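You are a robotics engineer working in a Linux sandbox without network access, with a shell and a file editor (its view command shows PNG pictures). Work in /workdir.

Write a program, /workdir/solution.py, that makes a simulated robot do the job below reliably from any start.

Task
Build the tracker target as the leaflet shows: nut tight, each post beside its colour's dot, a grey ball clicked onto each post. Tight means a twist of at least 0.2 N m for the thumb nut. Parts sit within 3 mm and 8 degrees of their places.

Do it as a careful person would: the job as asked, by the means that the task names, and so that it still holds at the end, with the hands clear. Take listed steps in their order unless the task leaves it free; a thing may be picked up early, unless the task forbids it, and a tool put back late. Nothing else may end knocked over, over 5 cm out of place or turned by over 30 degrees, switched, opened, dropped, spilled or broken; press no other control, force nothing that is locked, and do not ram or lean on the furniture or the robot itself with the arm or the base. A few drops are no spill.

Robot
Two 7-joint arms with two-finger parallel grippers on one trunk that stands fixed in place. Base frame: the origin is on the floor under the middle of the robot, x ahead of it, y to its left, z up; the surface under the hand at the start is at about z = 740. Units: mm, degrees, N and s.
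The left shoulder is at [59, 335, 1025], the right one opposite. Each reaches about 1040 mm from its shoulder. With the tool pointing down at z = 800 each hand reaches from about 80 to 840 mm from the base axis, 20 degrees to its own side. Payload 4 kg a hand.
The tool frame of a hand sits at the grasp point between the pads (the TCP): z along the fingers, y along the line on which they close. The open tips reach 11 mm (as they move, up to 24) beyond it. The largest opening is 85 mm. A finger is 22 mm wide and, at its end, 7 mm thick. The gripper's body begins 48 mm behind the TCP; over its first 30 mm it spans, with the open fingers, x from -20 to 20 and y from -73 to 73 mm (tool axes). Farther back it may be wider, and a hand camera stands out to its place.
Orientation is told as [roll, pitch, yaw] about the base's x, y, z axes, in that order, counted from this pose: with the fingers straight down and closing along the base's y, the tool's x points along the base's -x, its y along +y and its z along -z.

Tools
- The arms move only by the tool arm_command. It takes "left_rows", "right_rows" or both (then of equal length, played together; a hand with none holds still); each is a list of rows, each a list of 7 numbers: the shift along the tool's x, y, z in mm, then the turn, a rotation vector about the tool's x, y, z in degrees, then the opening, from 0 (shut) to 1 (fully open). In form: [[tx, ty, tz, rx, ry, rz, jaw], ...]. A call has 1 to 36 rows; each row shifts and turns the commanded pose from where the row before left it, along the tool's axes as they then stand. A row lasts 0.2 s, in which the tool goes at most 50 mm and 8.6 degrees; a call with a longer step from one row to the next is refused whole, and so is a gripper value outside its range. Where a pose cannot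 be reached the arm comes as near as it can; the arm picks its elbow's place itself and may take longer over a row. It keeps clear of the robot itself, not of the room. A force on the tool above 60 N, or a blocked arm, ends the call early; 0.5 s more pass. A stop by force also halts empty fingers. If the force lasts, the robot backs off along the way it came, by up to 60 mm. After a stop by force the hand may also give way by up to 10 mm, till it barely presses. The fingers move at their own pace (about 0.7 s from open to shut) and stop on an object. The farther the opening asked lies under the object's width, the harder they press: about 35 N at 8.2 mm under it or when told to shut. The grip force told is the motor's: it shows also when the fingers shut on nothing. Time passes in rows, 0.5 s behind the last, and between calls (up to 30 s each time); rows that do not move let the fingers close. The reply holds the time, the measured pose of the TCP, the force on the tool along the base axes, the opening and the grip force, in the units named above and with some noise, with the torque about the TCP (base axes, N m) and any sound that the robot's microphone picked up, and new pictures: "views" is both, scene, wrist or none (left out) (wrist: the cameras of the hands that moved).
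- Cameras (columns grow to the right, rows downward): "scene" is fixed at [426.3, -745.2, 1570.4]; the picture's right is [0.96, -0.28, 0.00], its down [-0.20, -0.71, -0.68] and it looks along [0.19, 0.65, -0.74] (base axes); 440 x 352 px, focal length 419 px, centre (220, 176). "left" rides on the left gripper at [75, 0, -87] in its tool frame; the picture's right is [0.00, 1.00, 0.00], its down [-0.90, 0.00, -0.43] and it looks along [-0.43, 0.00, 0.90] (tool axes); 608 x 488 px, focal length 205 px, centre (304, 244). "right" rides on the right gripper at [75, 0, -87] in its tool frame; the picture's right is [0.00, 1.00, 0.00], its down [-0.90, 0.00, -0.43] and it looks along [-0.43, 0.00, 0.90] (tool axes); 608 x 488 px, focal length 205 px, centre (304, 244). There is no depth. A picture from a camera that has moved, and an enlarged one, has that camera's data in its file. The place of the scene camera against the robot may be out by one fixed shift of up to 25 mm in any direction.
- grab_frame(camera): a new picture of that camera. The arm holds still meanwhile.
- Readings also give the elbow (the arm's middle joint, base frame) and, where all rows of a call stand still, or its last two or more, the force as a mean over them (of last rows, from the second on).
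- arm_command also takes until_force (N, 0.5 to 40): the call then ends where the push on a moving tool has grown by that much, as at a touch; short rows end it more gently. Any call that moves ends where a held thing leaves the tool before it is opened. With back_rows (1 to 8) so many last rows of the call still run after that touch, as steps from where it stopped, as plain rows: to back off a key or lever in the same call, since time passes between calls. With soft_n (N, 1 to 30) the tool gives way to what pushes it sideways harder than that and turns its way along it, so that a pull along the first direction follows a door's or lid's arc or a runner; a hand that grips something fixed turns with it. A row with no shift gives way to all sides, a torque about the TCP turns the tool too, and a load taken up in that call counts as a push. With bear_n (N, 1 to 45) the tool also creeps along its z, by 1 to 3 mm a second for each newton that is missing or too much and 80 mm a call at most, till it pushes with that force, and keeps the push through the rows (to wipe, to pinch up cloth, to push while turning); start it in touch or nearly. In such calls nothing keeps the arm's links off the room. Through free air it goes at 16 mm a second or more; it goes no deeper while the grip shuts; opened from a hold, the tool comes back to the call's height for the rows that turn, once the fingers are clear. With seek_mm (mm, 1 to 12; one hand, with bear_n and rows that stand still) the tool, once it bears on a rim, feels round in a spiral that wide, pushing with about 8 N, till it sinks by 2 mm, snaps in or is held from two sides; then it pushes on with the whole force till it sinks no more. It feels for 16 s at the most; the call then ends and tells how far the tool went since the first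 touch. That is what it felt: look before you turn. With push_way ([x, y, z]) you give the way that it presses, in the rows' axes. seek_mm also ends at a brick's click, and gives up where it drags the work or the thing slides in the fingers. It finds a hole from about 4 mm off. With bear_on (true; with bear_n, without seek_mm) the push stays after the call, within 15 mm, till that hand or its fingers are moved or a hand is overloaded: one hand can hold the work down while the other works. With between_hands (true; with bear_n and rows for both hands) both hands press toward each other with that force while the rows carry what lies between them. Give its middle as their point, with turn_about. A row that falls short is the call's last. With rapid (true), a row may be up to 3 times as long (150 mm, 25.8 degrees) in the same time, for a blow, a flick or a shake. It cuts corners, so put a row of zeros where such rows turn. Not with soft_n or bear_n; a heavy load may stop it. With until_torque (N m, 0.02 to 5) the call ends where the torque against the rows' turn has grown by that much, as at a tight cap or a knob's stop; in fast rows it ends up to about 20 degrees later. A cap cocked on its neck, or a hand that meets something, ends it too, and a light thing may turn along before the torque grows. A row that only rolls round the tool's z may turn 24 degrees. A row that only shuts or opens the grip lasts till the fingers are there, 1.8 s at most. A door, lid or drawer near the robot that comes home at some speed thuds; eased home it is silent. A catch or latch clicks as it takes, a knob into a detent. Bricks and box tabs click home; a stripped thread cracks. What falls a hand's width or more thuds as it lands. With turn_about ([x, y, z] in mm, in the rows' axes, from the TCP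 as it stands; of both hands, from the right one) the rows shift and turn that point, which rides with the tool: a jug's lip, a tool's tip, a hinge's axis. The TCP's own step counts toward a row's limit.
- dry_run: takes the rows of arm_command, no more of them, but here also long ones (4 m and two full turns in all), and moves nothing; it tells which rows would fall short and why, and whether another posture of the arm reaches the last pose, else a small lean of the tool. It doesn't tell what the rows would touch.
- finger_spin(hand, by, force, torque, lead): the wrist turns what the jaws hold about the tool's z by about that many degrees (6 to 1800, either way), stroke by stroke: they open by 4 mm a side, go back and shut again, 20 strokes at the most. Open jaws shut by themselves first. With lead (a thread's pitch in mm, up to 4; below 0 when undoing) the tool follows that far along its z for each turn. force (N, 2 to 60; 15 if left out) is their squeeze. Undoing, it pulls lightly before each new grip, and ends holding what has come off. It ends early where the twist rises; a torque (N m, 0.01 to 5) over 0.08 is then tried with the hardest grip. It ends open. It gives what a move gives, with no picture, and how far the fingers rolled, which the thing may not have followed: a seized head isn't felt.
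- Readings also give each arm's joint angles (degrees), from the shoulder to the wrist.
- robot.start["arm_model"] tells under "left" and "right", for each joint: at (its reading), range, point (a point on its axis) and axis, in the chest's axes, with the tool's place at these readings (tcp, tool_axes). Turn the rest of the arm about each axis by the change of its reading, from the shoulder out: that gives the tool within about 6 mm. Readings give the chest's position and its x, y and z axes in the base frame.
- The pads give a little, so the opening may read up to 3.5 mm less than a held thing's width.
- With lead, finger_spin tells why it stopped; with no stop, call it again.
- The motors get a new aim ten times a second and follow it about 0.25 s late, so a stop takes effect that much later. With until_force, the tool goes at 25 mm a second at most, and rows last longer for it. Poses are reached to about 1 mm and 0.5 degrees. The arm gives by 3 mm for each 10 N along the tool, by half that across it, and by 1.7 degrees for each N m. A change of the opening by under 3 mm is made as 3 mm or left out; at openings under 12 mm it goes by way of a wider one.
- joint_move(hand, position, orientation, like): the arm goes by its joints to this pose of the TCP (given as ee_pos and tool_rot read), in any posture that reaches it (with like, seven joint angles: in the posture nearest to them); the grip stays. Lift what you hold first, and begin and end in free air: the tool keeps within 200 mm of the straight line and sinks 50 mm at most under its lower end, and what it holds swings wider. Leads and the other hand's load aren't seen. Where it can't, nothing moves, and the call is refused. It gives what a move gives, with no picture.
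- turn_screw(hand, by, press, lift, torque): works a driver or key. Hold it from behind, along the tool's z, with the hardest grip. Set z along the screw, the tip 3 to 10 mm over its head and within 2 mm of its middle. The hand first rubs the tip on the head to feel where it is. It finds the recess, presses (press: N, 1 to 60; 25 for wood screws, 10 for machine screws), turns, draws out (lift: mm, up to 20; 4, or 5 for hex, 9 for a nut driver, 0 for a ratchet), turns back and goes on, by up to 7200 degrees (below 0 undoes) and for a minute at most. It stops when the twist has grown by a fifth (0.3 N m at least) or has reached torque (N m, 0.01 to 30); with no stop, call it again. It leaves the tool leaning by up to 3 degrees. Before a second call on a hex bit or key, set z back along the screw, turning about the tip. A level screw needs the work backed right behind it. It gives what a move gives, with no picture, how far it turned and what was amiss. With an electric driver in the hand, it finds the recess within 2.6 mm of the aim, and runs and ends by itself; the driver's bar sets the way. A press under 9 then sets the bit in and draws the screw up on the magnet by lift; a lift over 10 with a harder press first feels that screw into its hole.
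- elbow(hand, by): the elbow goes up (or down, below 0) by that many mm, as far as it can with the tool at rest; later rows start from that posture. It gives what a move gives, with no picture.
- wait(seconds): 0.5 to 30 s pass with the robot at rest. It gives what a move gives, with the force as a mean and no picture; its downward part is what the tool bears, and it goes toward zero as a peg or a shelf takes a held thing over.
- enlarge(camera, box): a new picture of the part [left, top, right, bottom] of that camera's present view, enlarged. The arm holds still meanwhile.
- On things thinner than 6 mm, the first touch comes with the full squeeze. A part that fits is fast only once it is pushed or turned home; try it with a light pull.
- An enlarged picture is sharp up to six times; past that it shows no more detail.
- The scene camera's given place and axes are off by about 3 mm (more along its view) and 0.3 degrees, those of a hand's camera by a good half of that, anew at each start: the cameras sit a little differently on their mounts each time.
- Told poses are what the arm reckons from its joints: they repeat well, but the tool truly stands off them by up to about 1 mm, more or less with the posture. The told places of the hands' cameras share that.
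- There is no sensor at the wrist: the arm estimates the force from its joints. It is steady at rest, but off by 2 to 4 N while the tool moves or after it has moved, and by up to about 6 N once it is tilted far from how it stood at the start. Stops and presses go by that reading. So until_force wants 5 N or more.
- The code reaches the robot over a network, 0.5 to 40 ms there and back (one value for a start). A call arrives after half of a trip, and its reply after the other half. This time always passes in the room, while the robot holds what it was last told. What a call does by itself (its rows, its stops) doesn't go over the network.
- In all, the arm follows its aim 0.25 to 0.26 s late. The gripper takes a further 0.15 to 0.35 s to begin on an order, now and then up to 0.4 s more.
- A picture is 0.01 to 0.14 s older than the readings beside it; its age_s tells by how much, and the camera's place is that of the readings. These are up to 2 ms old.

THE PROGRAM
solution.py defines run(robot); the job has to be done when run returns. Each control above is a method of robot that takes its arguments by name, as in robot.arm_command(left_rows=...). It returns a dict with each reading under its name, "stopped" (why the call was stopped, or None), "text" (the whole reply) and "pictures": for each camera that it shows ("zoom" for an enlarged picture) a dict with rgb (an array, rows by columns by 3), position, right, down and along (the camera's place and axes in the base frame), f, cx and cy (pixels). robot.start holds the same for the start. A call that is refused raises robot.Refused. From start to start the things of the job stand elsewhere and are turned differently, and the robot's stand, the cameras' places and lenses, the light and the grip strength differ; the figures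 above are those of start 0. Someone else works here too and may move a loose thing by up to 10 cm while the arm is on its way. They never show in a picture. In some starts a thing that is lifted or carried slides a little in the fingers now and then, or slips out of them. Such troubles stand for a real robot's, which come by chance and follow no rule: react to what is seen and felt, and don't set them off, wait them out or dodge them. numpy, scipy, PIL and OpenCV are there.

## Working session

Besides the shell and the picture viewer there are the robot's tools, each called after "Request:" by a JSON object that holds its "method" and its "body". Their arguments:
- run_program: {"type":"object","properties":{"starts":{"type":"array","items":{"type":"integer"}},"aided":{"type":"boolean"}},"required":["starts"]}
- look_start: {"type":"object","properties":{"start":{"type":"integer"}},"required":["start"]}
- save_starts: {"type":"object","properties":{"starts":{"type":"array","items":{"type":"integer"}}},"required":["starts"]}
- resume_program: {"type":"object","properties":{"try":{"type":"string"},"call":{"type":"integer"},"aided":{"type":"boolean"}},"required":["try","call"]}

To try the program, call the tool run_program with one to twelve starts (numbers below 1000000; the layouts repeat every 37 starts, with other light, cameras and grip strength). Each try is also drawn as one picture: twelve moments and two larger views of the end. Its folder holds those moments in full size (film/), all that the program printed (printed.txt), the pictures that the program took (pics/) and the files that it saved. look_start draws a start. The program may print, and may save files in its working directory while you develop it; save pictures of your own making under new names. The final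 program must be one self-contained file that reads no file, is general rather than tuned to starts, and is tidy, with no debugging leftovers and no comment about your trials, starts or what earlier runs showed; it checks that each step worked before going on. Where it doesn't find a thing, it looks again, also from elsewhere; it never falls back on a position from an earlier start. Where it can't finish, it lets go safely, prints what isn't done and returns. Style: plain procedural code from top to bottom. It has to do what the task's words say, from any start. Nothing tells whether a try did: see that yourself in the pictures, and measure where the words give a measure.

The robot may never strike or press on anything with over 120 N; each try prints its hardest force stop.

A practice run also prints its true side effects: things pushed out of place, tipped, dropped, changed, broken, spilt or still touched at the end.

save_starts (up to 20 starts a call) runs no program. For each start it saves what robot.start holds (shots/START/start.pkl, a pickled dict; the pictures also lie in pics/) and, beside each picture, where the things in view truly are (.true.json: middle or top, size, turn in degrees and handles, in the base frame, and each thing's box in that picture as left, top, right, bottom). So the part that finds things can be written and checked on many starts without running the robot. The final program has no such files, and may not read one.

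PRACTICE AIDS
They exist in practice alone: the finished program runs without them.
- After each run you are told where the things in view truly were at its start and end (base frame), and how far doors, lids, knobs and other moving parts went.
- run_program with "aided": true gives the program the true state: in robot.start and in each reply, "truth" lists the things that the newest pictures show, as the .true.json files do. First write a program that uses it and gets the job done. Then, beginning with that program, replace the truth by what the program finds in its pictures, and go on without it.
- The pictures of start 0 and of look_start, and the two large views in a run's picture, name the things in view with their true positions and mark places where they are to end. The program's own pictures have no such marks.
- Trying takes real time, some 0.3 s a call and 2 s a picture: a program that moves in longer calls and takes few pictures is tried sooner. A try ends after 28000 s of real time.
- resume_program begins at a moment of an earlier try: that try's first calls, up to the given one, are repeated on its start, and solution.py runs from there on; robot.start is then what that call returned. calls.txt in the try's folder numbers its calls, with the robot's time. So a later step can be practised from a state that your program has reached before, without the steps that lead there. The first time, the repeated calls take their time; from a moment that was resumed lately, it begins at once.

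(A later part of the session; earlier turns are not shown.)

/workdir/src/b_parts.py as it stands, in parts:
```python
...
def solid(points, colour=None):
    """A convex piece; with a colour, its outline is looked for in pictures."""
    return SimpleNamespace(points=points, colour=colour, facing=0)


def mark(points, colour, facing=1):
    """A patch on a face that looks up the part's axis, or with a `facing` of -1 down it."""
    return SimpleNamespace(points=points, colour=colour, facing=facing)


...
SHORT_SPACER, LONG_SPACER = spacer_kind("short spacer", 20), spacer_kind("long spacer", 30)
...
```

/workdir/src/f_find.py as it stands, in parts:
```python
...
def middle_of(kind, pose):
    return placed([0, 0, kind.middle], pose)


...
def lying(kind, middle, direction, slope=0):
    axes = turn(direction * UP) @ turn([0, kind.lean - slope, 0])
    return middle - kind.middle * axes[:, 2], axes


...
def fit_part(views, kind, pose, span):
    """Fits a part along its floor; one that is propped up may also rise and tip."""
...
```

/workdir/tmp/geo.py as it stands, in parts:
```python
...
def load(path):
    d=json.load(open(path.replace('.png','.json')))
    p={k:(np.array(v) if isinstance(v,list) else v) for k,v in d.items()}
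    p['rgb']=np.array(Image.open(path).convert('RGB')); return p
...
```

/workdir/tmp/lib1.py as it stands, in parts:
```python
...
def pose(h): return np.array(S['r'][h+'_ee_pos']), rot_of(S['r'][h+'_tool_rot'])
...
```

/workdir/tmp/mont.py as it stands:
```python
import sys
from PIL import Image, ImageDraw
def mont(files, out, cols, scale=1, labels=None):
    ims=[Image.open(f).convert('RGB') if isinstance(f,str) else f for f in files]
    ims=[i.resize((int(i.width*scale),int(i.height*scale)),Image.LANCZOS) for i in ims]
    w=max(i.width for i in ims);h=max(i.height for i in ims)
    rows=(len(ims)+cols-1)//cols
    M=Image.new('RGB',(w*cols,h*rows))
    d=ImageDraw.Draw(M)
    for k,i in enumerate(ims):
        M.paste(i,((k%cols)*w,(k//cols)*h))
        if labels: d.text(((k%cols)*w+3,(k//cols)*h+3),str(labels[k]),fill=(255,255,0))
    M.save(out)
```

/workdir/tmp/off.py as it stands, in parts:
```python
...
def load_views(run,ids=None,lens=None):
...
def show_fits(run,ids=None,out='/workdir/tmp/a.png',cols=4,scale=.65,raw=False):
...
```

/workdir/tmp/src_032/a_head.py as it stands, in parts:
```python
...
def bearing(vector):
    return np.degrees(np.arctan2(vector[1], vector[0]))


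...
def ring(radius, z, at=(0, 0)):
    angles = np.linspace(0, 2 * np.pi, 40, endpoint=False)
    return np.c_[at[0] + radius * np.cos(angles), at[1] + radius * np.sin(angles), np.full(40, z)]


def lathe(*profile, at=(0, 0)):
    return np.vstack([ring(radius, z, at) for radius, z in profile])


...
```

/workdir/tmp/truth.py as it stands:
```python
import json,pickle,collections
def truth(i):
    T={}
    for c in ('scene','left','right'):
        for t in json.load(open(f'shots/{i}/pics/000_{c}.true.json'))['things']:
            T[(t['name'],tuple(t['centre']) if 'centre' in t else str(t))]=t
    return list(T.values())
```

```bash
cd /workdir; cat src/h_look.py src/i_work.py
```

```text
# ---------------------------------------------------------------- looking

WIDE_BOX, FINGER_BOX = (144, 40, 464, 297), (194, 220, 414, 396)


def scan_table(shift):
    """Pictures of the whole table from a grid of places, moved by `shift`; each hand takes its own side."""
    views = []
    for hand, side in SIDE.items():
        park(other_hand(hand))
        arm, fingers = cell.arms[hand], []
        arm.opening = FULL_OPENING
        rows = [(430, 0), (530, 16), (610, 32)]
        for column, y in enumerate((540, 340, 115)):
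            for x, tilt in rows[::-1] if column % 2 else rows:
                travel(hand, (np.array([x, side * y, 975.0]) + shift, tool_axes(0, tilt)))
                views.append(snap(hand, WIDE_BOX))
                if not arm.lens.any() and tilt == 16:
                    fingers.append(snap(hand, FINGER_BOX))
        if fingers:
            calibrate(hand, fingers)
            for view in views:
                view.eye = view.eye + view.tool[1] @ arm.lens * (view.hand == hand)
    return views


def other_hand(hand):
    return "left" if hand == "right" else "right"


def blank_out_built(view):
    blank_out(view, BASE[1:], cell.base)
    for part in cell.parts:
        if part.built:
            blank_out(view, part.kind.shapes, part.pose)


def move_target(before, after):
    """Notes that the base, with all that is built on it, has gone from one pose to another."""
    change = compose(after, inverse(before))
    log('target', placed(cell.base[0], change) - cell.base[0], turn_of(change[1]))
    cell.base = compose(change, cell.base)
    for part in cell.parts:
        if part.built:
            part.pose = compose(change, part.pose)


def is_clear(sighting, share):
    """Whether so much of a part's outline was seen.

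    A frame is vouched for by its dots and needs less; on the base, whose lettering has edges too, a part needs more.
    """
    on_base = length((sighting.pose[0] - cell.base[0])[:2]) < 70
    return sighting.hits > 12 and sighting.share > share * (0.7 if sighting.kind.family == "frame" else 1 + 0.2 * on_base)


def survey():
    """Finds the base, the scenery and all loose parts anew."""
    cell.surveys += 1
    views = scan_table(np.array([(0, 0, 0), (25, 70, 15), (-15, -70, 30)][(cell.surveys - 1) % 3]))
    base = find_base(views)
    if cell.base is None:
        if base is None:
            raise Trouble("the base is not to be seen")
        cell.base, cell.home = base, base[0]
    if base and (length(base[0] - cell.base[0]) > 5 or length(turn_of(base[1] @ cell.base[1].T)) > 5):
        move_target(cell.base, base)
    map_scenery(views)
    follow_target("right")
    for view in views:
        blank_out_built(view)
    loose = [part for part in cell.parts if not part.built]
    sightings = [seen for seen in sight_parts(views, [part.kind for part in loose]) if is_clear(seen, 0.52)]
    for part in loose:
        seen = next((seen for seen in sightings if seen.kind is part.kind), None)
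        sightings = [other for other in sightings if other is not seen]
        part.pose = seen and seen.pose
    log('survey', [(p.kind.name, p.pose and np.round(p.pose[0]).tolist(), p.pose and is_upright(p.pose)) for p in loose])
    cell.stale = False


def look_around(hand):
    """Makes sure that bare table doesn't show where a loose part should be."""
    view = snap(hand, (64, 30, 544, 415))
    for part in cell.parts:
        if part.pose and not part.built:
            middles = np.array([piece.mean(0) for piece in pieces_of(part.kind.shapes, part.pose)])
            if bare_table([view], middles).mean() > 0.6 and fit_part([view], part.kind, part.pose, 3).share < 0.3:
                raise Trouble(f"the {part.kind.name} has left its place")


def look_closely(hand, part):
    """Measures a loose part's pose from the hand above it."""
    kind = part.kind
    view = snap_around(hand, np.vstack(pieces_of(kind.shapes, part.pose)), 22)
    blank_out_built(view)
    sightings = [fit_part([view], kind, part.pose, 4)]
    if kind.family != "frame":
        sightings += [seen for seen in sight_parts([view], [kind])
                      if length(middle_of(kind, seen.pose) - middle_of(kind, part.pose)) < 20]
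    seen = max(sightings, key=merit)
    log('close', view.id, kind.name, seen.pose[0], seen.pose[0] - part.pose[0], is_upright(seen.pose), np.array([s.share for s in sightings]))
    DBG(view, shapes_of(kind, seen.pose), seen.pose)
    if not is_clear(seen, 0.4):
        raise Trouble(f"the {kind.name} is not where it was seen")
    part.pose = fit_part([view], kind, seen.pose, 1.5).pose


def load_pose(hand):
    return compose(tool_pose(hand), cell.arms[hand].hold)


def look_at_load(hand):
    """Measures how the part sits between the pads, where it may have slid or tipped; tells whether that worked."""
    arm = cell.arms[hand]
    kind = arm.load.kind
    view = in_tool(snap_around(hand, np.vstack(pieces_of(kind.shapes, load_pose(hand))), 12))
    blank_out(view, pad_shapes(view.opening)[::2], (np.zeros(3), np.eye(3)))
    shapes, end_on = colourless(kind.shapes), arm.hold[1][0, 2] > 0.5
    if kind.family == "post" and not end_on:
        shapes[:2] = kind.shapes[0], solid(kind.shapes[1].points)
    down, grip = -UP @ view.tool[1], placed([0, 0, kind.grip], arm.hold)
    hinges = np.eye(3) if kind is BALL else np.eye(3)[1:2]
    moves = freedom([*0.7 * np.eye(3), 1.5 * down], [*1.5 * hinges, 1.5 * arm.hold[1][:, 2] * (kind.family == "frame")])
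    hops = [np.r_[slide * down, tip * hinge] for slide, tip, hinge in product((0, 4, 8, -7), (0, 9, -9), hinges)]
    result = search(view, shapes, arm.hold, moves, 3, grip, hops)
    log('load', view.id, kind.name, result.share, tool_pose(hand)[1] @ (placed([0, 0, kind.grip], result.pose) - grip), turn_of(result.pose[1] @ arm.hold[1].T))
    DBG(view, shapes, result.pose)
    if result.share > 0.3:
        arm.hold = result.pose
    return result.share > 0.3


def measure(hand, shapes, pose, moves, pivot, spin=0):
    """Fits a piece of the target in a new picture, leaving out what is built above it; it may have spun so far."""
    view = snap_around(hand, np.vstack(pieces_of(shapes, pose)), 12)
    for part in cell.parts:
        if part.built and part.pose[0][2] > pose[0][2] + 1:
            blank_out(view, part.kind.shapes, part.pose)
    hops = [sign * hop for hop in [*on_floor(4, spin), *on_floor(0, 2 * spin)[2:]] for sign in (1, -1)]
    result = search(view, shapes, pose, moves, 4, pivot, hops)
    log('measure', view.id, result.share, result.hits, result.pose[0] - pose[0], turn_of(result.pose[1] @ pose[1].T))
    DBG(view, shapes, result.pose)
    return result


def look_at_seat(hand, step):
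    """The step's seat as it is seen from where the hand is now."""
    seat = seat_of(step)
    if step.onto is None:
        shapes, pose, moves = BASE, cell.base, on_floor(2, 0.2)
    else:
        shapes, pose, moves = step.onto.kind.shapes, step.onto.part.pose, on_floor(2, 1.5 * (step.kind is NUT))
    if step.kind.family == "post":
        first = 1 + 3 * int(np.argmin([length(socket - step.seat) for _, socket in step.onto.kind.seats]))
        shapes = shapes[first:first + 3] + [mark(ring(3.2, SOCKET_HEIGHT - 1.7, step.seat), "dark")]
    if step.kind is BALL:
        moves = freedom(2 * np.eye(3)[:2], np.eye(3)[:2])
    result = measure(hand, shapes, pose, moves, seat[0])
    if result.share < 0.3:
        raise Trouble(f"the seat for the {step.kind.name} is not to be seen")
    return placed(step.seat, result.pose), seat[1]


def go_to_view(hand, place, aside):
    travel(hand, (np.array([place[0] - 70, place[1] + aside, 965]), tool_axes(0, 12)))


def find_on_seat(hand, kind, seat):
    """The pose of a part on this seat, or None; looks from where the hand is, then from other sides."""
    keyed = kind.family == "frame"
    for aside in (None, 30, -30, 70, -70):
        if aside:
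            go_to_view(hand, seat[0], aside)
        result = measure(hand, kind.shapes, seat, on_floor(2, 1.5 * keyed), seat[0], 5 * keyed)
        if result.share > 0.33 and length(result.pose[0] - seat[0]) < 7:
            return result.pose
    return None


def follow_target(hand):
    """Measures by the star whether the base has turned or slid a little, and then how the bar stands over it."""
    for frame in [part for part in cell.parts if part.kind.family == "frame" and part.built]:
        go_to_view(hand, cell.base[0], 0)
        result = measure(hand, frame.kind.shapes, frame.pose, on_floor(3, 3), frame.pose[0], 6)
        if result.share > 0.4:
            pose = result.pose if length(result.pose[0] - frame.pose[0]) > 5 else (frame.pose[0], result.pose[1])
            if frame.kind is STAR:
                move_target(frame.pose, pose)
            frame.pose = pose
# ---------------------------------------------------------------- the work

# For each family: the force to lower it with, and the height above its seat under which it has gone on.
FEEL = {"spacer": (12, 5), "frame": (12, 5), "nut": (7, 8), "post": (7, 3.5), "ball": (7, 3.5)}
AIMS = ((0, 0), (0, 0), (1.3, 0), (-1.3, 0), (0, 1.2), (0, -1.2))       # ahead and aside of the seat as it is seen
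TIGHT, NUT_SQUEEZE = 0.2, 31.0     # the twist in N m that the nut must bear, and the squeeze in N to turn it with


def list_steps():
    """The leaflet's steps in order. Each names a kind of part, what it goes onto, its seat there and how deep."""
    def step(name, kind, onto, seat, depth):
        return SimpleNamespace(name=name, kind=kind, onto=onto, seat=np.array(seat, float), depth=depth, part=None)

    stack, z = {}, BASE_TOP
    for kind in (SHORT_SPACER, STAR, LONG_SPACER, BAR):
        stack[kind.name] = step(f"{kind.name} on the stem", kind, None, z * UP, STEM_TOP - z)
        z += kind.height
    nut = step("thumb nut tight", NUT, stack[BAR.name], BAR.height * UP, STEM_TOP - z)
    posts = [step(f"{colour} post on the {frame.name}", POSTS[colour], stack[frame.name], socket - 10 * UP, 10)
             for frame in (STAR, BAR) for colour, socket in frame.seats]
    balls = [step(f"ball on the {post.name}", BALL, post, (post.kind.height - 6) * UP, 6) for post in posts]
    return [*stack.values(), nut, *posts, *balls]


def seat_of(step):
    return compose(step.onto.part.pose if step.onto else cell.base, (step.seat, np.eye(3)))


def close_on(hand, tool, width, name):
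    """Comes down on a thing from above and shuts the fingers on it."""
    play(hand, [raised(tool, 30)], rest=2)
    settle(hand, raised(tool, 30))
    if play(hand, [tool], 5, until_force=8)["stopped"]:
        play(hand, [raised(tool, HOVER)])
        raise Trouble(f"the fingers met something on their way to the {name}")
    closed_to = set_opening(hand, 0)
    if not -5 < closed_to - width < 2:
        let_go(hand)
        raise Trouble(f"the fingers closed to {closed_to} mm instead of on the {name}")


def reach_over(hand, tool, width, gap):
    park(other_hand(hand))
    untangle(hand)
    arm = cell.arms[hand]
    arm.held_width = width
    arm.opening = arm.release = width + 2 * gap
    travel(hand, raised(tool, HOVER))


def pick_up(move):
    """Takes the part as planned; gives False, with nothing touched, if a close look calls for a new plan."""
    hand, part = move.hand, move.part
    arm, planned = cell.arms[hand], compose(part.pose, move.grip)
    reach_over(hand, planned, move.width, move.play)
    look_around(hand)
    look_closely(hand, part)
    tool = compose(part.pose, move.grip)
    if length(tool[0] - planned[0]) > 8 or length(turn_of(tool[1] @ planned[1].T)) > 12 or np.isinf(
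            pose_cost(hand, tool, move.width, room_without(part), HOVER, move.play)):
        return False
    close_on(hand, tool, move.width, part.kind.name)
    arm.load, arm.hold, arm.origin, part.pose = part, compose(inverse(tool_pose(hand)), part.pose), part.pose, None
    arm.hold[0][1] = inverse(move.grip)[0][1]
    play(hand, [raised(tool, 14)], 4, rest=0)
    play(hand, [raised(tool, HOVER)], 12)
    check_load(hand)
    return True


def shift_target(move):
    hand, planned = move.hand, cell.base
    reach_over(hand, compose(planned, move.grip), move.width, PLAY)
    close_on(hand, compose(planned, move.grip), move.width, "target")
    play(hand, [compose(pose, move.grip) for pose in move.path], 6)
    move_target(planned, move.path[-1])
    let_go(hand)


def holding_at(hand, pose):
    """The tool's pose that puts its load at `pose`."""
    return compose(pose, inverse(cell.arms[hand].hold))


def let_go(hand):
    arm = cell.arms[hand]
    arm.load = None
    set_opening(hand, arm.release)
    play(hand, [raised(arm.aim, 20)], 7, rest=0)
    play(hand, [within_reach(hand, raised(arm.aim, HOVER - 20))], 12)


def set_down(hand, pose):
    part = cell.arms[hand].load
    travel(hand, holding_at(hand, raised(pose, 25)))
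    look_at_load(hand)
    play(hand, [holding_at(hand, raised(pose, 14))], rest=2)
    settle(hand, holding_at(hand, raised(pose, 14)))
    feel_down(hand, 18, 5)
    check_load(hand)
    part.pose = pose
    let_go(hand)


def hover_near(hand, step, seat):
    """Brings the load near its seat, held back where there is room so that the camera sees past it."""
    part = cell.arms[hand].load
    room = room_without(part)
    for back, up in ((18, 14), (9, 26), (0, 40), (0, 14)):
        place, axes = holding_at(hand, raised(seat, step.depth + up))
        tool = place - back * along(heading_and_tilt(axes)[0]), axes
        if pose_cost(hand, tool, part.kind.width, room, 0) < np.inf:
            break
    travel(hand, tool)


def clicks_on(hand):
    """Pushes the ball home; tells whether it was heard to snap."""
    return any("snap" in feel_down(hand, 3, force)["text"] for force in (18, 26))


def bring_home(hand, step, spin):
    """Lowers the load onto its seat, and looks and aims anew till it goes on. Gives the seat as it was seen."""
    arm, kind = cell.arms[hand], step.kind
    force, slack = FEEL[kind.family]
    for ahead, aside in AIMS:
        hover_near(hand, step, spun(seat_of(step), spin))
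        if not look_at_load(hand):
            raise Trouble(f"the {kind.name} doesn't sit in the fingers as it should")
        seat = look_at_seat(hand, step)
        heading = heading_and_tilt(tool_pose(hand)[1])[0]
        tool = holding_at(hand, spun((seat[0] + ahead * along(heading) + aside * along(heading + 90), seat[1]), spin))
        if np.isinf(pose_cost(hand, raised(tool, 3), kind.width, [(obstacles(), np.inf)], 0)):
            raise Trouble(f"the {kind.name} has slid too far in the fingers")
        play(hand, [raised(tool, step.depth + 14)], 8, rest=0)
        play(hand, [raised(tool, step.depth + 3)], 4, rest=2)
        settle(hand, raised(tool, step.depth + 3))
        log('over', load_pose(hand)[0] - seat[0])
        feel_down(hand, step.depth + 6, force, 2 if step.depth < 15 else 4)
        check_load(hand)
        log('down', load_pose(hand)[0] - seat[0])
        if load_pose(hand)[0][2] - seat[0][2] < slack and (kind is not BALL or clicks_on(hand)):
            return seat
        log('RETRY')
        play(hand, [raised(tool, step.depth + 14)], 5)
    raise Trouble(f"the {kind.name} doesn't go onto its seat")


def twist(hand, opening, by, **options):
    """Grips the nut anew with the wrist in the middle of its range, turns it slowly on, and opens."""
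    place, axes = cell.arms[hand].aim = tool_pose(hand)
    back = wrap(heading_and_tilt(axes)[0] - arm_bearing(hand, (place, axes))) - by / 2
    play(hand, [(place, axes @ turn([0, 0, back * share])) for share in (0.5, 1)])
    set_opening(hand, opening)
    log('grip', cell.reading[hand + "_grasp_force"])
    stopped = play(hand, [(place, axes @ turn([0, 0, back + angle])) for angle in range(3, by + 1, 3)], **options)["stopped"]
    set_opening(hand, NUT.width + 2 * PLAY)
    log('twist', stopped)
    return stopped


def nut_opening(hand):
    """The opening to ask for so that the pads press on the nut as they should, or else as hard as they can."""
    for under in range(6, 12):
        set_opening(hand, NUT.width - under)
        squeeze = cell.reading[hand + "_grasp_force"]
        set_opening(hand, NUT.width + 2 * PLAY)
        if squeeze > NUT_SQUEEZE:
            return NUT.width - under
    return 0


def has_turned(hand):
    """Whether the star shows that the loose base has begun to turn along with the nut."""
    star = next(part for part in cell.parts if part.kind is STAR)
    result = measure(hand, STAR.shapes, star.pose, on_floor(2, 3), star.pose[0], 6)
    return result.share < 0.3 or length(turn_of(result.pose[1] @ star.pose[1].T)) > 2.5


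def tighten(hand):
    """Spins the nut down, turns it on till the pads slip or the base yields, and tests that it bears the twist."""
    arm = cell.arms[hand]
    arm.load, arm.opening = None, NUT.width + 2 * PLAY
    for _ in range(15):
        if order("finger_spin", hand=hand, by=1500, force=15, torque=TIGHT, lead=0.75)["stopped"]:
            arm.aim = tool_pose(hand)
            opening = nut_opening(hand)
            for _ in range(6):
                twist(hand, opening, 24)
                if has_turned(hand):
                    break
            if all(twist(hand, opening, 45, until_torque=TIGHT) for _ in range(2)):
                return True
    return False


def put_on(move, step):
    """Seats the load; it counts as on if it is seen there, or if it was felt to go on and lies nowhere else."""
    hand, kind = move.hand, step.kind
    seat = bring_home(hand, step, turn_of(move.goal[1] @ seat_of(step)[1].T)[2])
    holds = kind is not NUT or tighten(hand)
    let_go(hand)
    if not holds:
        raise Trouble("the nut doesn't come tight")
    seen = find_on_seat(hand, kind, seat)
    if seen is None:
        survey()
    step.part = next((part for part in cell.parts if part.kind is kind and part.pose is None), None)
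    if step.part is None:
        raise Trouble(f"the {kind.name} has come off its seat")
    step.part.pose, step.part.built = (seat_of(step)[0], (seen or seat)[1]), True
    if kind is NUT:
        follow_target(hand)


def empty_hands():
    """Puts what a hand still holds back where it came from."""
    for hand, arm in cell.arms.items():
        if arm.load:
            set_down(hand, arm.origin)


def do_step(step):
    """Works at one step, surveying the table anew after each trouble, till it is done or seems hopeless."""
    for _ in range(12):
        try:
            empty_hands()
            if cell.stale:
                survey()
            move = choose_move(step)
            log('PLAN', step.name, move.aim, move.hand, move.cost, *(heading_and_tilt((cell.base if move.aim == 'shift' else move.part.pose)[1] @ move.grip[1])), *([move.path[-1][0], len(move.path)] if move.aim == 'shift' else [move.part.pose[0], move.goal[0]]))
            if move.aim == "shift":
                shift_target(move)
                cell.stale = True
            elif pick_up(move):
                if move.aim == "seat":
                    put_on(move, step)
                else:
                    set_down(move.hand, move.goal)
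                    cell.stale = move.aim == "rescue"
        except Trouble as trouble:
            log('TROUBLE', trouble)
            print(f"{step.name}: {trouble}")
            cell.stale = True
        if step.part:
            return True
    return False


def inspect(steps):
    """Looks at each ball once more; one that is missing, and its post if that is missing too, is to be done again."""
    park("left")
    go_to_view("right", cell.base[0], 0)
    for ball in [step for step in steps if step.kind is BALL]:
        for step in (ball, ball.onto):
            if find_on_seat("right", step.kind, step.part.pose):
                break
            print(f"{step.name}: it is no longer on its seat")
            step.part.built, step.part.pose, cell.stale = False, None, True
            step.part = None


def run(robot):
    cell.robot, cell.reading = robot, robot.start
    cell.arms = {hand: measure_arm(hand) for hand in SIDE}
    cell.parts = [SimpleNamespace(kind=kind, pose=None, built=False) for kind in STOCK]
    cell.base, cell.floor, cell.surveys, cell.stale = None, None, 0, True
    steps = list_steps()
    try:
        for hand in SIDE:
            swing_to(hand, rest_pose(hand))
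        for _ in range(3):
            if all(step.part for step in steps) or not all(do_step(step) for step in steps if not step.part):
                break
            inspect(steps)
        empty_hands()
        for hand in SIDE:
            park(hand)
    except Trouble as trouble:
        print(trouble)
    undone = [step.name for step in steps if not step.part]
    print("Not done: " + "; ".join(undone) if undone else "The tracker target is built.")
```

```bash
cd /workdir; ls; ls runs 2>/dev/null | tail -30; cat tmp/off.py; cat tmp/surv.py; cat tmp/slip.py; cat tmp/lg.sh
```

```text
__pycache__
pics
runs
shots
solution.py
src
start0
tmp
029_start14
029_start15
029_start17
029_start18
029_start19
030_start12
031_start20
031_start21
031_start23
031_start25
032_start26
032_start27
032_start28
032_start29
032_start30
032_start31
033_start27
033_start32
033_start35
034_start32
035_start27
035_start32
035_start35
036_start35
037_start27
037_start32
037_start35
038_start26
038_start30
038_start33
import sys,glob,pickle,os; sys.path.insert(0,'/workdir/tmp')
from PIL import Image
from mont import mont
from truth import truth
for f in sorted(glob.glob('/workdir/src/[a-y]_*.py')): exec(compile(open(f).read(),f,'exec'),globals())
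def log(*a): print(*[np.round(v,2).tolist() if isinstance(v,(np.ndarray,float,np.floating)) else v for v in a])
def load_views(run,ids=None,lens=None):
    V=pickle.load(open(f'/workdir/runs/{run}/views.pkl','rb'))
    F=sorted(glob.glob(f'/workdir/runs/{run}/pics/*_zoom.png'),key=lambda f:int(os.path.basename(f).split('_')[0]))
    cell.arms={h:SimpleNamespace(lens=np.zeros(3),gains=None,load=None,opening=85.) for h in SIDE}
    out=[]
    for d,f in zip(V,F):
        if ids is not None and d['id'] not in ids: continue
        cell.reading=d['reading']; cell.arms[d['hand']].lens=d['lens'] if lens is None else lens[d['hand']]
        raw=np.array(Image.open(f).convert('RGB'))
        v=make_view(d['hand'],dict(d['pic'],rgb=raw)); v.id=d['id']; v.hand=d['hand']; v.raw=raw; v.file=f
        out.append(v)
    return out
def shown(v,gamma=.7): return (255*np.clip(v.rgb/2.6,0,1)**gamma).astype(np.uint8).copy()
def draw(im,v,pts,col=(255,0,255)):
    u=cv2.convexHull(np.clip(project(v,pts),-5000,5000).astype(np.float32)); cv2.polylines(im,[(u*16).astype(np.int32)],True,col,1,cv2.LINE_AA,4)
NAMES={'four-armed star':'star','two-armed bar':'bar','long post':'green post','medium post':'blue post','short post':'red post','marker ball':'ball'}
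KINDS={k.name:k for k in STOCK}
def load_old(run):
    dd=pickle.load(open(f'/workdir/runs/{run}/data.pkl','rb'))
    cell.arms={h:SimpleNamespace(lens=np.zeros(3),gains=None,load=None,opening=85.) for h in SIDE}
    def mk(d):
        h=d['hand']; p=d['pic']; A=np.column_stack([p['right'],p['down'],p['along']])@LENS_AXES.T
        cell.reading={h+'_ee_pos':np.array(p['position'])-A@LENS,h+'_tool_rot':Rotation.from_matrix(A@READ_ZERO).as_euler('xyz',degrees=True),h+'_width':d['width']}
        v=make_view(h,p); v.hand=h; v.tag=d['tag']; return v
    for h in SIDE:
        r=calibrate(h,[mk(d) for d in dd['D'] if d['tag']=='fingers' and d['hand']==h]); log(run,h,cell.arms[h].lens,r.share)
    return [mk(d) for d in dd['D']],dd['T']
def overlay(v,shapes,pose,span=1,crop=None,up=1):
    im=shown(v,.6)
    if up>1: im=cv2.resize(im,None,fx=up,fy=up,interpolation=cv2.INTER_CUBIC)
    P,N,G,C=find_edges(v,shapes,pose,span); G=np.where(C>.2,G,np.nan); U=project(v,P); f=lambda u:tuple(int(x) for x in ((u+.5)*up-.5)*16)
    for u,n,g in zip(U,N,G):
        cv2.circle(im,f(u),14,(255,0,255),-1,cv2.LINE_AA,4)
        if np.isfinite(g): cv2.circle(im,f(u+g*n),14,(255,255,0),-1,cv2.LINE_AA,4)
    im=Image.fromarray(im)
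    if crop:
        a=np.vstack([project(v,placed(s.points,pose)) for s in shapes]); c=(a.min(0)+a.max(0))/2*up; r=np.ptp(a,axis=0).max()*up*.6
        im=im.crop([int(x) for x in (*(c-r),*(c+r))]).resize((crop,crop),Image.LANCZOS)
    return im
def residuals(views,shapes,pose,span=1):
    out=[]
    for s in shapes:
        if not s.colour: continue
        sh=[SimpleNamespace(**{**vars(o),'colour':o.colour if o is s else None}) for o in shapes]
        g=np.concatenate([np.where(e[3]>.2,e[2],np.nan)/scale_at(v,pose[0]) for v in views for e in [find_edges(v,sh,pose,span)]])
        out.append(f'{s.colour}:{np.nanmedian(g):.2f}({np.isfinite(g).sum()}/{len(g)})' if np.isfinite(g).any() else s.colour+':-')
    return ' '.join(out)
from scipy.optimize import least_squares
def parfit(items,make,x0,spans=(4,2,1,.7)):
    """items: list of (view,pose); each gets its own xy+yaw. make(x)->shapes"""
    x0=np.array(x0,float); n=len(x0); x=x0.copy(); poses=[p for v,p in items]
    for span in spans:
        sh=make(x); obs=[]
        for k,(v,_) in enumerate(items):
            poses[k]=fit([v],sh,poses[k],on_floor(3,3),span).pose
            for i,s in enumerate(sh):
                if not s.colour: continue
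                one=[SimpleNamespace(**{**vars(o),'colour':o.colour if o is s else None}) for o in sh]
                P,N,G,C=find_edges(v,one,poses[k],span); ok=C>.2
                if ok.any(): obs.append((k,i,N[ok],(project(v,P[ok])*N[ok]).sum(1)+G[ok]))
        def res(y):
            sh=make(y[:n]); q=y[n:].reshape(-1,3)
            ps=[(p[0]+[a[0],a[1],0],turn(a[2]*UP)@p[1]) for p,a in zip(poses,q)]
            return np.concatenate([((project(items[k][0],placed(sh[i].points,ps[k]))@N.T).max(0)-t)/1.0 for k,i,N,t in obs]+[(y[:n]-x0)*.05,y[n:]*.05])
        s=least_squares(res,np.r_[x,np.zeros(3*len(items))],loss='cauchy',f_scale=1.0,max_nfev=12); x=s.x[:n]
    return x,poses,np.median(abs(s.fun))
def survey_views(run):
    V=load_views(run); lens={}
    for h in SIDE:
        cell.arms[h].lens=np.zeros(3); calibrate(h,[v for v in V if v.focal>500 and v.hand==h]); lens[h]=cell.arms[h].lens
    return load_views(run,lens=lens)
def show_fits(run,ids=None,out='/workdir/tmp/a.png',cols=4,scale=.65,raw=False):
    V={v.id:v for v in load_views(run,ids=ids)}; ims=[]; lab=[]
    F={f['id']:f for f in pickle.load(open(f'/workdir/runs/{run}/fits.pkl','rb'))}
    for i,v in V.items():
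        if i in F and not raw:
            f=F[i]; v.eye,v.axes=f['eye'],f['axes']; v.hidden=np.unpackbits(f['hidden']).reshape(v.hidden.shape)
            im=overlay(v,f['shapes'],f['pose'],.8)
        else: im=Image.fromarray(shown(v,.6))
        ims.append(im); lab.append(i)
    mont(ims,out,cols,scale,lab)

def first_survey(run):
    D=pickle.load(open(f'/workdir/runs/{run}/views.pkl','rb'))[:20 if int(run[:3])<32 else 24]; ids=[d['id'] for d in D]
    V=load_views(run,ids); lens={}
    for h in SIDE:
        cell.arms[h].lens=np.zeros(3); calibrate(h,[v for v in V if v.focal>500 and v.hand==h]); lens[h]=cell.arms[h].lens
    return [v for v in load_views(run,ids,lens=lens) if v.focal<500],lens
exec(open('/workdir/tmp/off.py').read())
import time,re
_log=log; log=lambda *a:None
def surveys(run):
    """ids of the views of each survey"""
    D=pickle.load(open(f'/workdir/runs/{run}/views.pkl','rb')); ids=[d['id'] for d in D if abs(d['pic']['f']/D[0]['pic']['f']-1)<.12 and d['reading'][d['hand']+'_width']>80 and d['reading'][d['hand']+'_ee_pos'][2]>960]
    n=15 if int(run[:3])<32 else 18
    return [ids[i:i+n] for i in range(0,len(ids)-n+1,n)]
def truth_at(run,i):
    T=pickle.load(open(f'/workdir/runs/{run}/truth.pkl','rb')); last={}
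    for k in sorted(T):
        if k<=i:
            for t in T[k]:
                if any(n in t['name'] for n in ('star','bar','spacer','nut')): last[NAMES.get(t['name'],t['name'])]=t
    return last
def state(run,k,nbuilt):
    V,lens=first_survey(run); cell.base=find_base(V)
    cell.reading=pickle.load(open(f"/workdir/shots/{int(run.split('start')[1])%37}/start.pkl",'rb'))
    arms={h:measure_arm(h) for h in SIDE}
    V=load_views(run,surveys(run)[k]); cell.base=find_base(V) or cell.base; map_scenery(V); cell.arms=arms
    cell.parts=[SimpleNamespace(kind=kind,pose=None,built=False) for kind in STOCK]; steps=list_steps()
    for s in steps[:nbuilt]:
        s.part=next(p for p in cell.parts if p.kind is s.kind and not p.built); s.part.pose=seat_of(s); s.part.built=True
    for v in V: blank_out_built(v)
    return V,steps

SALT = 0
SLIP = [None]; DROPPED = set(); RNG = []
_hover, _play, _choose = hover_near, play, choose_move
def hover_near(hand, step, seat):
    if not RNG: RNG.append(np.random.default_rng(int(abs(cell.robot.start['left_ee_pos'][0]) * 10) + SALT))
    if id(step) not in DROPPED:
        DROPPED.add(id(step))
        if RNG[0].random() < (0.35 if step.kind.family in ('post', 'ball') else 0.8): SLIP[0] = RNG[0].uniform(0, 340)
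    _hover(hand, step, seat)
def play(hand, poses, *a, **k):
    if SLIP[0] is None or len(poses) < 3: return _play(hand, poses, *a, **k)
    arm = cell.arms[hand]; d, SLIP[0] = SLIP[0], None
    cum = np.cumsum([length(q[0] - p[0]) for p, q in zip([arm.aim] + poses, poses)])
    n = int(np.searchsorted(cum, d if d < cum[-1] else d % cum[-1]))
    if n: _play(hand, poses[:n], rest=0)
    log('SLIP', arm.load.kind.name, load_pose(hand)[0], 'base', cell.base[0], round(d), round(cum[-1]))
    arm.opening = arm.load.kind.width + 8
    _play(hand, poses[n:n + 3], rest=3)
    _play(hand, [raised(arm.aim, 30)], rest=1)
    set_opening(hand, 0)
    return dict(stopped=None)
class GiveUp(Exception): pass
FAILS = [0]
def choose_move(step):
    try: m = _choose(step)
    except Trouble as t:
        FAILS[0] += 1
        if FAILS[0] >= 3: FAILS[0] = 0; log('TROUBLE', t); raise GiveUp(str(t))
        raise
    FAILS[0] = 0
    return m
def run(robot):
    cell.robot, cell.reading = robot, robot.start
    cell.arms = {hand: measure_arm(hand) for hand in SIDE}
    cell.parts = [SimpleNamespace(kind=kind, pose=None, built=False) for kind in STOCK]
    cell.base, cell.floor, cell.surveys, cell.stale = None, None, 0, True
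    steps = list_steps()
    for hand in SIDE: swing_to(hand, rest_pose(hand))
    import io, contextlib
    for i, step in enumerate(steps):
        if step.onto and not step.onto.part: continue
        try:
            with contextlib.redirect_stdout(io.StringIO()): ok = do_step(step)
        except GiveUp as g: ok = False
        if not ok:
            log('GAVEUP', step.name, NCALL[0]); print('gave up', step.name)
            h = 'left' if step.kind.family == 'post' else 'right'
            park(other_hand(h)); cell.arms[h].opening = 85; travel(h, (cell.base[0] + [-110, SIDE[h] * 100, 200], tool_axes(0, 5))); snap(h, (64, 30, 544, 415))
            if i < 5: break
    for hand in SIDE: park(hand)
#!/bin/bash
# compact log: notes and stops only
awk '/^ +[0-9]+ /{ if ($0 ~ /STOP|reach|sound|Sound|click|thud|heard|\[.[a-z]/) print; next} {print}' /workdir/runs/$1/log.txt | sed -e 's/\[-\?[0-9]*, -\?[0-9]*, -\?[0-9]*, -\?[0-9]*, -\?[0-9]*, -\?[0-9]*, -\?[0-9]*\]//' -e 's/np.float64//g' -e 's/stopped in row \([0-9]*\) ([a-z]* hand): the force on the tool changed by as much as was asked; the commanded pose now lies on the row.s line, as far along as the tool got/touch/' -e "s/{'until_force': \([0-9]*\)}/u\1/" -e 's/, / /g' -e 's/\.0\b//g' | grep -v '^survey' | cut -c1-${2:-200}
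```

```bash
cd /workdir; for r in 038_start26 038_start30 038_start33; do echo == $r; grep -n -E "^(close|TROUBLE|PLAN|survey|TOSS|toss)" runs/$r/log.txt | grep -i -E "spacer|TROUBLE" | cut -c1-220 | grep -v "^[0-9]*:survey" | head -24; done; cat tmp/drop5.py | head -60
```

```text
== 038_start26
126:TROUBLE the thumb nut is no longer between the fingers
157:close 228 short spacer [600.5, 71.71, 740.0] [0.53, -0.5, 0.0] True [0.97, 0.97]
307:TROUBLE the thumb nut is no longer between the fingers
== 038_start30
71:close 94 short spacer [448.79, 31.49, 740.0] [-0.78, 0.07, 0.0] True [0.96, 0.96]
84:TROUBLE no short spacer is to be seen
== 038_start33
71:close 94 short spacer [819.03, 99.29, 740.0] [1.2, -2.12, 0.0] True [0.96, 0.95]
104:PLAN short spacer on the stem stopover left 5.9
108:close 147 short spacer [353.48, 311.17, 751.0] [-2.96, -0.07, 0.0] False [0.58, 0.58]
109:PLAN short spacer on the stem stopover left 5.09
111:close 150 short spacer [348.87, 292.33, 751.0] [-4.85, -18.77, 0.0] False [0.54, 0.57]
112:PLAN short spacer on the stem stopover left 3.39
115:close 154 short spacer [345.3, 289.07, 751.0] [-3.57, -3.27, 0.0] False [0.43]

def begin(robot):
    cell.robot, cell.reading = robot, robot.start
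    cell.arms = {hand: measure_arm(hand) for hand in SIDE}
    cell.parts = [SimpleNamespace(kind=kind, pose=None, built=False) for kind in STOCK]
    cell.base, cell.floor, cell.surveys, cell.stale = None, None, 0, True
    for hand in SIDE: swing_to(hand, rest_pose(hand))
    survey()
def toss(part, rng):
    kind = part.kind; room = room_without(part)
    c, hand, h, t = min((pose_cost(hand, gripping(kind, part.pose, h, t), kind.width, room, HOVER) + abs(t - 55) / 8, hand, h, t) for hand in SIDE for t in range(20, 65, 5) for h in range(-180, 180, 15))
    for _ in range(2):
        if pick_up(SimpleNamespace(hand=hand, part=part, grip=compose(inverse(part.pose), gripping(kind, part.pose, h, t)), width=kind.width, play=PLAY)): break
    else: raise Trouble('replan')
    arm = cell.arms[hand]; spots = [s for s in free_spots(part) if SIDE[hand] * s[1] > -100]; spot = spots[rng.integers(len(spots))]
    axes = tool_axes(bearing(spot - arm.shoulder) + rng.uniform(-25, 25), rng.uniform(-55, -40))
    travel(hand, (spot + rng.uniform(70, 120) * UP - axes @ middle_of(kind, arm.hold), axes))
    arm.load = None; set_opening(hand, 60); play(hand, [raised(arm.aim, 40)]); cell.stale = True
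def run(robot):
    begin(robot)
    steps = list_steps(); rng = np.random.default_rng(int(cell.base[0][0] + cell.base[0][1] + robot.start['left_ee_pos'][0]))
    for i in (4, 4, 0, 4, 4):
        step = steps[i]; part = next(p for p in cell.parts if p.kind is step.kind); hist = []
        if not (part.pose and is_upright(part.pose)): continue
        try: toss(part, rng)
        except Trouble as t: log('FAILED', t); hist.append('tossfail')
        for _ in range(10):
            try:
                empty_hands()
                if cell.stale: survey(); hist.append('?' if part.pose is None else f'[{part.pose[1][2,2]:.0f}]')
                if part.pose and is_upright(part.pose): hist.append('OK'); break
                move = choose_move(step); hist.append(move.aim[:4]); log('PLAN', step.name, move.aim, move.hand, move.cost)
                if move.aim == 'shift': shift_target(move); cell.stale = True
                elif pick_up(move): set_down(move.hand, move.goal); cell.stale = move.aim == 'rescue' or is_upright(move.goal)
                else: hist.append('replan')
            except Trouble as t: log('TROUBLE', t); hist.append('T:' + str(t)[-28:]); cell.stale = True
        print(step.kind.name, NCALL[0], ' '.join(hist))
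    for hand in SIDE: park(hand)
```

```bash
cd /workdir; sed -n 98,150p runs/038_start33/log.txt | cut -c1-190; cat > tmp/t.py <<'E'
exec(open('/workdir/tmp/off.py').read())
show_fits('038_start33',[147,150,154],cols=3,scale=.8)
E
python tmp/t.py
```

```text
  135 arm_c r 283.2 [455.8, -269.8, 989.3] 0.0 0.2 F [0.5, -1.0, -0.1] w 85.0 0.1 [7, 15, -1, 99, 0, 65, -8]  
  137 arm_c r 288.4 [455.7, -45.2, 989.3] 0.0 0.2 F [-0.3, -1.3, 0.7] w 85.0 0.1 [31, 26, -6, 82, 2, 70, -38]  
  139 arm_c r 292.2 [556.2, -45.2, 989.9] 0.1 16.0 F [-1.8, 0.5, 0.9] w 85.0 0.2 [33, 29, -1, 80, 11, 57, -40]  
  141 arm_c r 295.7 [635.1, -45.7, 989.8] 0.1 31.8 F [-1.4, 1.3, 1.3] w 85.0 0.1 [37, 30, 5, 84, 22, 40, -47]  
base 0.94
survey [('short spacer', [356.0, 311.0, 751.0], np.False_), ('star', [837.0, 418.0, 740.0], np.True_), ('long spacer', [573.0, 19.0, 740.0], np.True_), ('bar', [545.0, -81.0, 740.0], np.True
PLAN short spacer on the stem stopover left 5.9
  143 arm_c r 331.1 [533.7, -332.3, 972.7] 0.1 14.7 F [0.5, -0.8, 0.9] w 85.0 0.1 [-4, 17, -4, 102, 2, 45, -1]  
  144 arm_c r 336.2 [330.3, -480.3, 978.6] 0.2 0.5 F [0.4, 0.4, 2.3] w 85.0 0.1 [-26, 4, 3, 115, 0, 59, 30]  
  145 arm_c l 344.2 [346.5, 299.3, 821.3] 48.4 -4.9 F [0.8, 0.6, 2.8] w 33.5 0.1 [-7, 23, -11, 130, 1, 29, -53]  
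close 147 short spacer [353.48, 311.17, 751.0] [-2.96, -0.07, 0.0] False [0.58, 0.58]
PLAN short spacer on the stem stopover left 5.09
  148 arm_c l 374.0 [342.4, 285.7, 819.6] -113.7 -45.0 F [-0.4, 0.6, 2.4] w 33.5 0.1 [28, 44, -31, 131, 64, 67, -2]  
close 150 short spacer [348.87, 292.33, 751.0] [-4.85, -18.77, 0.0] False [0.54, 0.57]
PLAN short spacer on the stem stopover left 3.39
  151 arm_c l 380.1 [208.2, 324.4, 821.4] -11.4 -45.0 F [0.0, 0.6, 1.7] w 33.5 0.1 [-7, 43, -21, 121, 14, 63, -14]  
  152 arm_c l 385.2 [355.8, 315.8, 820.0] 73.2 -44.9 F [0.2, 1.3, 2.8] w 33.5 0.1 [-38, 44, -13, 113, -26, 57, -26]  
close 154 short spacer [345.3, 289.07, 751.0] [-3.57, -3.27, 0.0] False [0.43]
  155 arm_c l 386.8 [354.7, 311.4, 794.5] 69.0 -44.9 F [0.7, 1.8, 2.8] w 33.5 0.0 [-36, 48, -13, 112, -24, 56, -25]  
  156 arm_c l 387.9 [354.0, 313.7, 794.5] 68.2 -45.1 F [0.6, 0.4, 3.5] w 33.5 0.1 [-36, 48, -13, 111, -23, 56, -24]  
  157 arm_c l 389.1 [355.3, 313.2, 793.6] 68.7 -45.1 F [0.2, 1.0, 3.5] w 33.5 0.1 [-36, 49, -13, 111, -23, 56, -24]  
  158 arm_c l 391.5 [355.1, 312.9, 764.5] 68.6 -45.1 F [1.7, 1.5, 4.5] w 33.5 0.1 [-35, 53, -13, 111, -24, 53, -23] {'until_force': 8} 
  159 arm_c l 394.0 [354.8, 313.3, 765.0] 68.6 -45.2 F [0.7, 1.9, 6.2] w 20.3 41.0 [-35, 53, -13, 111, -24, 53, -23]  
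  160 arm_c l 395.4 [355.3, 313.4, 778.3] 68.6 -45.1 F [0.7, 0.8, 3.3] w 20.3 41.7 [-35, 51, -13, 111, -24, 54, -23]  
  161 arm_c l 397.3 [354.9, 313.3, 818.9] 68.7 -45.1 F [1.9, -0.2, 2.9] w 20.3 41.7 [-36, 45, -13, 111, -24, 59, -25]  
  162 arm_c l 403.0 [493.8, 219.5, 834.7] 6.7 4.2 F [-0.2, 0.4, 1.6] w 20.3 41.6 [6, 32, -12, 107, 14, 37, -34]  
  163 arm_c l 408.5 [491.4, -159.8, 791.4] -44.9 45.0 F [1.4, 1.8, 4.0] w 20.3 42.1 [68, 51, 26, 109, 25, -25, -41]  
   search 0.54 79.04 82.23 
load 164 short spacer 0.54 [0.64, -0.12, 2.78] [0.0, 0.77, 0.0]
  165 arm_c l 409.9 [490.6, -159.4, 778.1] -44.9 44.3 F [0.1, 1.6, 3.0] w 20.3 41.8 [67, 52, 26, 109, 24, -26, -41]  
  166 arm_c l 411.1 [489.5, -160.5, 777.1] -44.9 43.9 F [0.6, 1.1, 3.9] w 20.3 42.0 [67, 52, 26, 109, 25, -25, -41]  
  167 arm_c l 412.2 [489.6, -160.6, 777.3] -44.9 43.9 F [0.8, 1.0, 3.7] w 20.3 41.9 [67, 52, 26, 109, 25, -25, -41]  
  168 arm_c l 413.4 [489.4, -159.5, 778.6] -44.9 43.9 F [1.1, 1.2, 4.5] w 20.3 41.5 [67, 52, 26, 109, 25, -25, -41]  
  169 arm_c l 414.6 [489.8, -159.7, 777.1] -45.5 44.1 F [0.9, 1.6, 4.9] w 20.3 41.7 [68, 52, 26, 109, 24, -26, -41]  
  170 arm_c l 416.9 [490.0, -160.1, 765.2] -45.4 44.3 F [-0.6, 2.4, 5.1] w 20.3 41.8 [68, 54, 26, 109, 23, -27, -40] {'until_force': 5} ["STOP:stopped in row 9 (left hand): the force on the 
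  171 arm_c l 419.3 [490.0, -160.1, 765.2] -45.4 44.3 F [-0.3, 2.0, 4.7] w 34.3 0.2 [68, 54, 26, 109, 23, -27, -40]  
  172 arm_c l 420.4 [489.4, -159.8, 785.6] -45.4 44.3 F [1.3, 1.1, 4.4] w 34.3 0.2 [67, 51, 25, 109, 24, -25, -40]  
  173 arm_c l 422.2 [490.1, -159.3, 820.3] -45.4 44.3 F [1.3, 1.5, 4.2] w 34.3 0.0 [66, 46, 23, 109, 27, -20, -40]  
  174 arm_c l 428.5 [558.4, 212.0, 902.2] -20.8 20.2 F [0.4, 0.8, 2.9] w 85.0 0.0 [-15, 30, -37, 107, 31, 31, -19]  
  175 arm_c l 434.5 [414.3, 470.0, 1005.3] -0.1 -0.4 F [0.8, 0.0, 1.8] w 85.0 0.1 [-53, 17, -42, 98, 12, 69, 8]  
  177 arm_c l 438.2 [514.6, 470.3, 1005.3] 0.1 15.6 F [-0.3, 1.0, 2.7] w 85.0 0.0 [-51, 20, -41, 97, 11, 52, 7]  
  179 arm_c l 441.6 [594.2, 470.4, 1004.5] -0.0 31.8 F [0.8, 2.4, 2.8] w 85.0 0.1 [-51, 22, -42, 101, 13, 30, 5]  
  181 arm_c l 446.9 [595.2, 270.9, 1003.6] -0.1 31.8 F [0.4, 2.2, 2.4] w 85.0 0.0 [-11, 17, -26, 105, 27, 29, -32]  
  183 arm_c l 450.4 [515.3, 270.1, 1004.3] -0.1 15.8 F [1.0, 0.7, 2.3] w 85.0 0.0 [-17, 15, -33, 101, 16, 50, -22]  
  185 arm_c l 454.1 [414.7, 270.3, 1005.0] 0.3 -0.3 F [0.2, 0.9, 0.5] w 85.0 0.0 [-19, 12, -34, 102, 7, 67, -18]  
  187 arm_c l 459.5 [415.5, 44.8, 1004.6] 0.3 -0.2 F [-0.6, 0.6, 2.7] w 85.0 0.0 [13, 27, -38, 85, 17, 73, -54]  
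  189 arm_c l 463.2 [515.2, 45.5, 1003.9] 0.1 15.8 F [0.4, 0.5, 2.8] w 85.0 0.1 [16, 27, -32, 84, 29, 62, -56]  
  191 arm_c l 466.7 [595.4, 45.0, 1003.5] 0.1 31.7 F [-0.4, 0.9, 2.8] w 85.0 0.0 [20, 28, -25, 88, 45, 48, -66]  
  193 arm_c l 472.0 [521.6, 319.8, 980.3] 0.3 14.5 F [0.9, 0.7, 3.1] w 85.0 0.1 [-27, 18, -37, 102, 17, 48, -17]  
  194 arm_c l 477.2 [329.2, 479.8, 980.6] 0.0 -0.1 F [1.9, 1.4, 1.4] w 85.0 0.0 [-58, 6, -31, 113, 3, 60, 24]  
  195 arm_c r 481.2 [415.5, -610.4, 1004.4] 0.2 0.5 F [-1.1, 1.2, 0.2] w 85.0 0.1 [-33, 21, 7, 87, -3, 70, 41]  
  197 arm_c r 484.9 [515.3, -609.7, 1005.4] 0.2 16.5 F [0.5, 0.3, 1.9] w 85.0 0.0 [-35, 23, 3, 87, -13, 57, 44]  
  199 arm_c r 488.4 [595.1, -609.2, 1006.5] 0.2 32.6 F [-1.0, 1.2, 1.9] w 85.0 0.0 [-40, 25, -4, 90, -26, 40, 54]  
```

View /workdir/tmp/a.png

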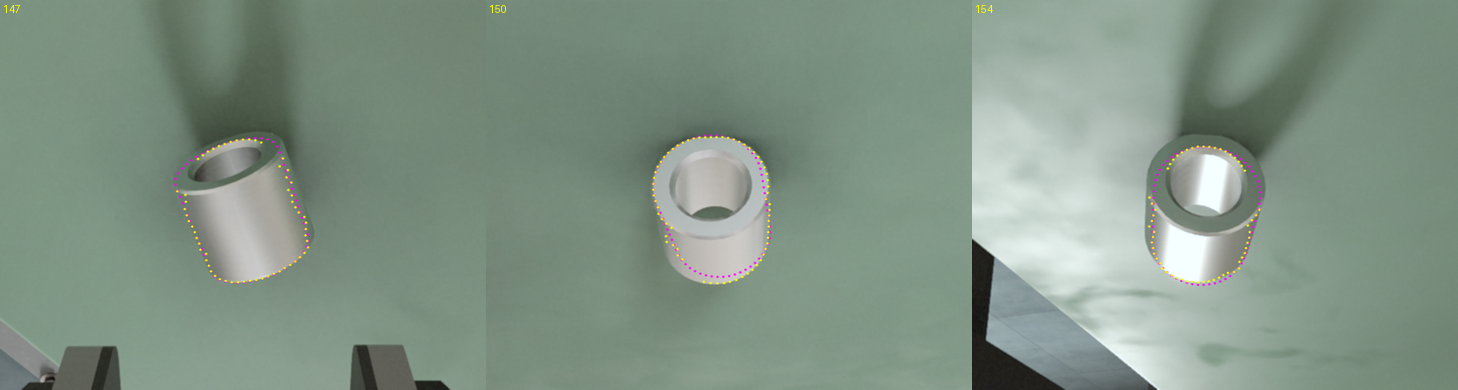

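```bash
cd /workdir; cat > tmp/t.py <<'E'
exec(open('/workdir/tmp/surv.py').read())
run='038_start33'
V=load_views(run,[147,150,154]); F={f['id']:f for f in pickle.load(open(f'/workdir/runs/{run}/fits.pkl','rb'))}
k=SHORT_SPACER; h=20
opts={'old':k.side_shapes,
 'holes':k.side_shapes+[mark(ring(6.9,h),'any'),mark(ring(6.9,0),'any',-1)],
 'holes+rims':k.side_shapes+[mark(ring(r,z),'any',f) for r in (6.9,10.7) for z,f in ((h,1),(0,-1))],
 'any':[solid(lathe((11,.3),(11,h-.3)),'any')]+[mark(ring(r,z),'any',f) for r in (6.9,10.7) for z,f in ((h,1),(0,-1))]}
ims=[];lab=[]
for n,s in opts.items():
    k.side_shapes=s
    for v in V:
        p=F[v.id]['pose']; r=fit_part([v],k,p,4); r=fit_part([v],k,r.pose,1.5)
        alt=[fit_part([v],k,lying(k,middle_of(k,p),bearing(p[1][:,2])+a),4).share for a in (45,90,135)]
        print(n,v.id,np.round(middle_of(k,r.pose),1),round(bearing(r.pose[1][:,2])%180),round(r.share,2),np.round(alt,2))
E
python tmp/t.py
```

```text
old 147 [349.7 301.9 751. ] 66 0.58 [0.21 0.28 0.24]
old 150 [351.8 301.9 751. ] 73 0.6 [0.26 0.45 0.38]
old 154 [349.  298.3 751. ] 68 0.44 [0.17 0.14 0.31]
holes 147 [349.8 301.3 751. ] 64 0.58 [0.17 0.28 0.22]
holes 150 [351.9 302.  751. ] 73 0.55 [0.29 0.59 0.23]
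holes 154 [349.8 301.2 751. ] 68 0.38 [0.19 0.25 0.33]
holes+rims 147 [349.9 302.1 751. ] 66 0.52 [0.18 0.27 0.23]
holes+rims 150 [352.3 303.3 751. ] 71 0.53 [0.19 0.61 0.21]
holes+rims 154 [349.8 301.4 751. ] 68 0.51 [0.19 0.19 0.2 ]
any 147 [350.2 302.6 751. ] 68 0.7 [0.18 0.27 0.2 ]
any 150 [352.7 303.1 751. ] 67 0.69 [0.21 0.59 0.22]
any 154 [349.7 301.4 751. ] 67 0.75 [0.26 0.63 0.25]
```

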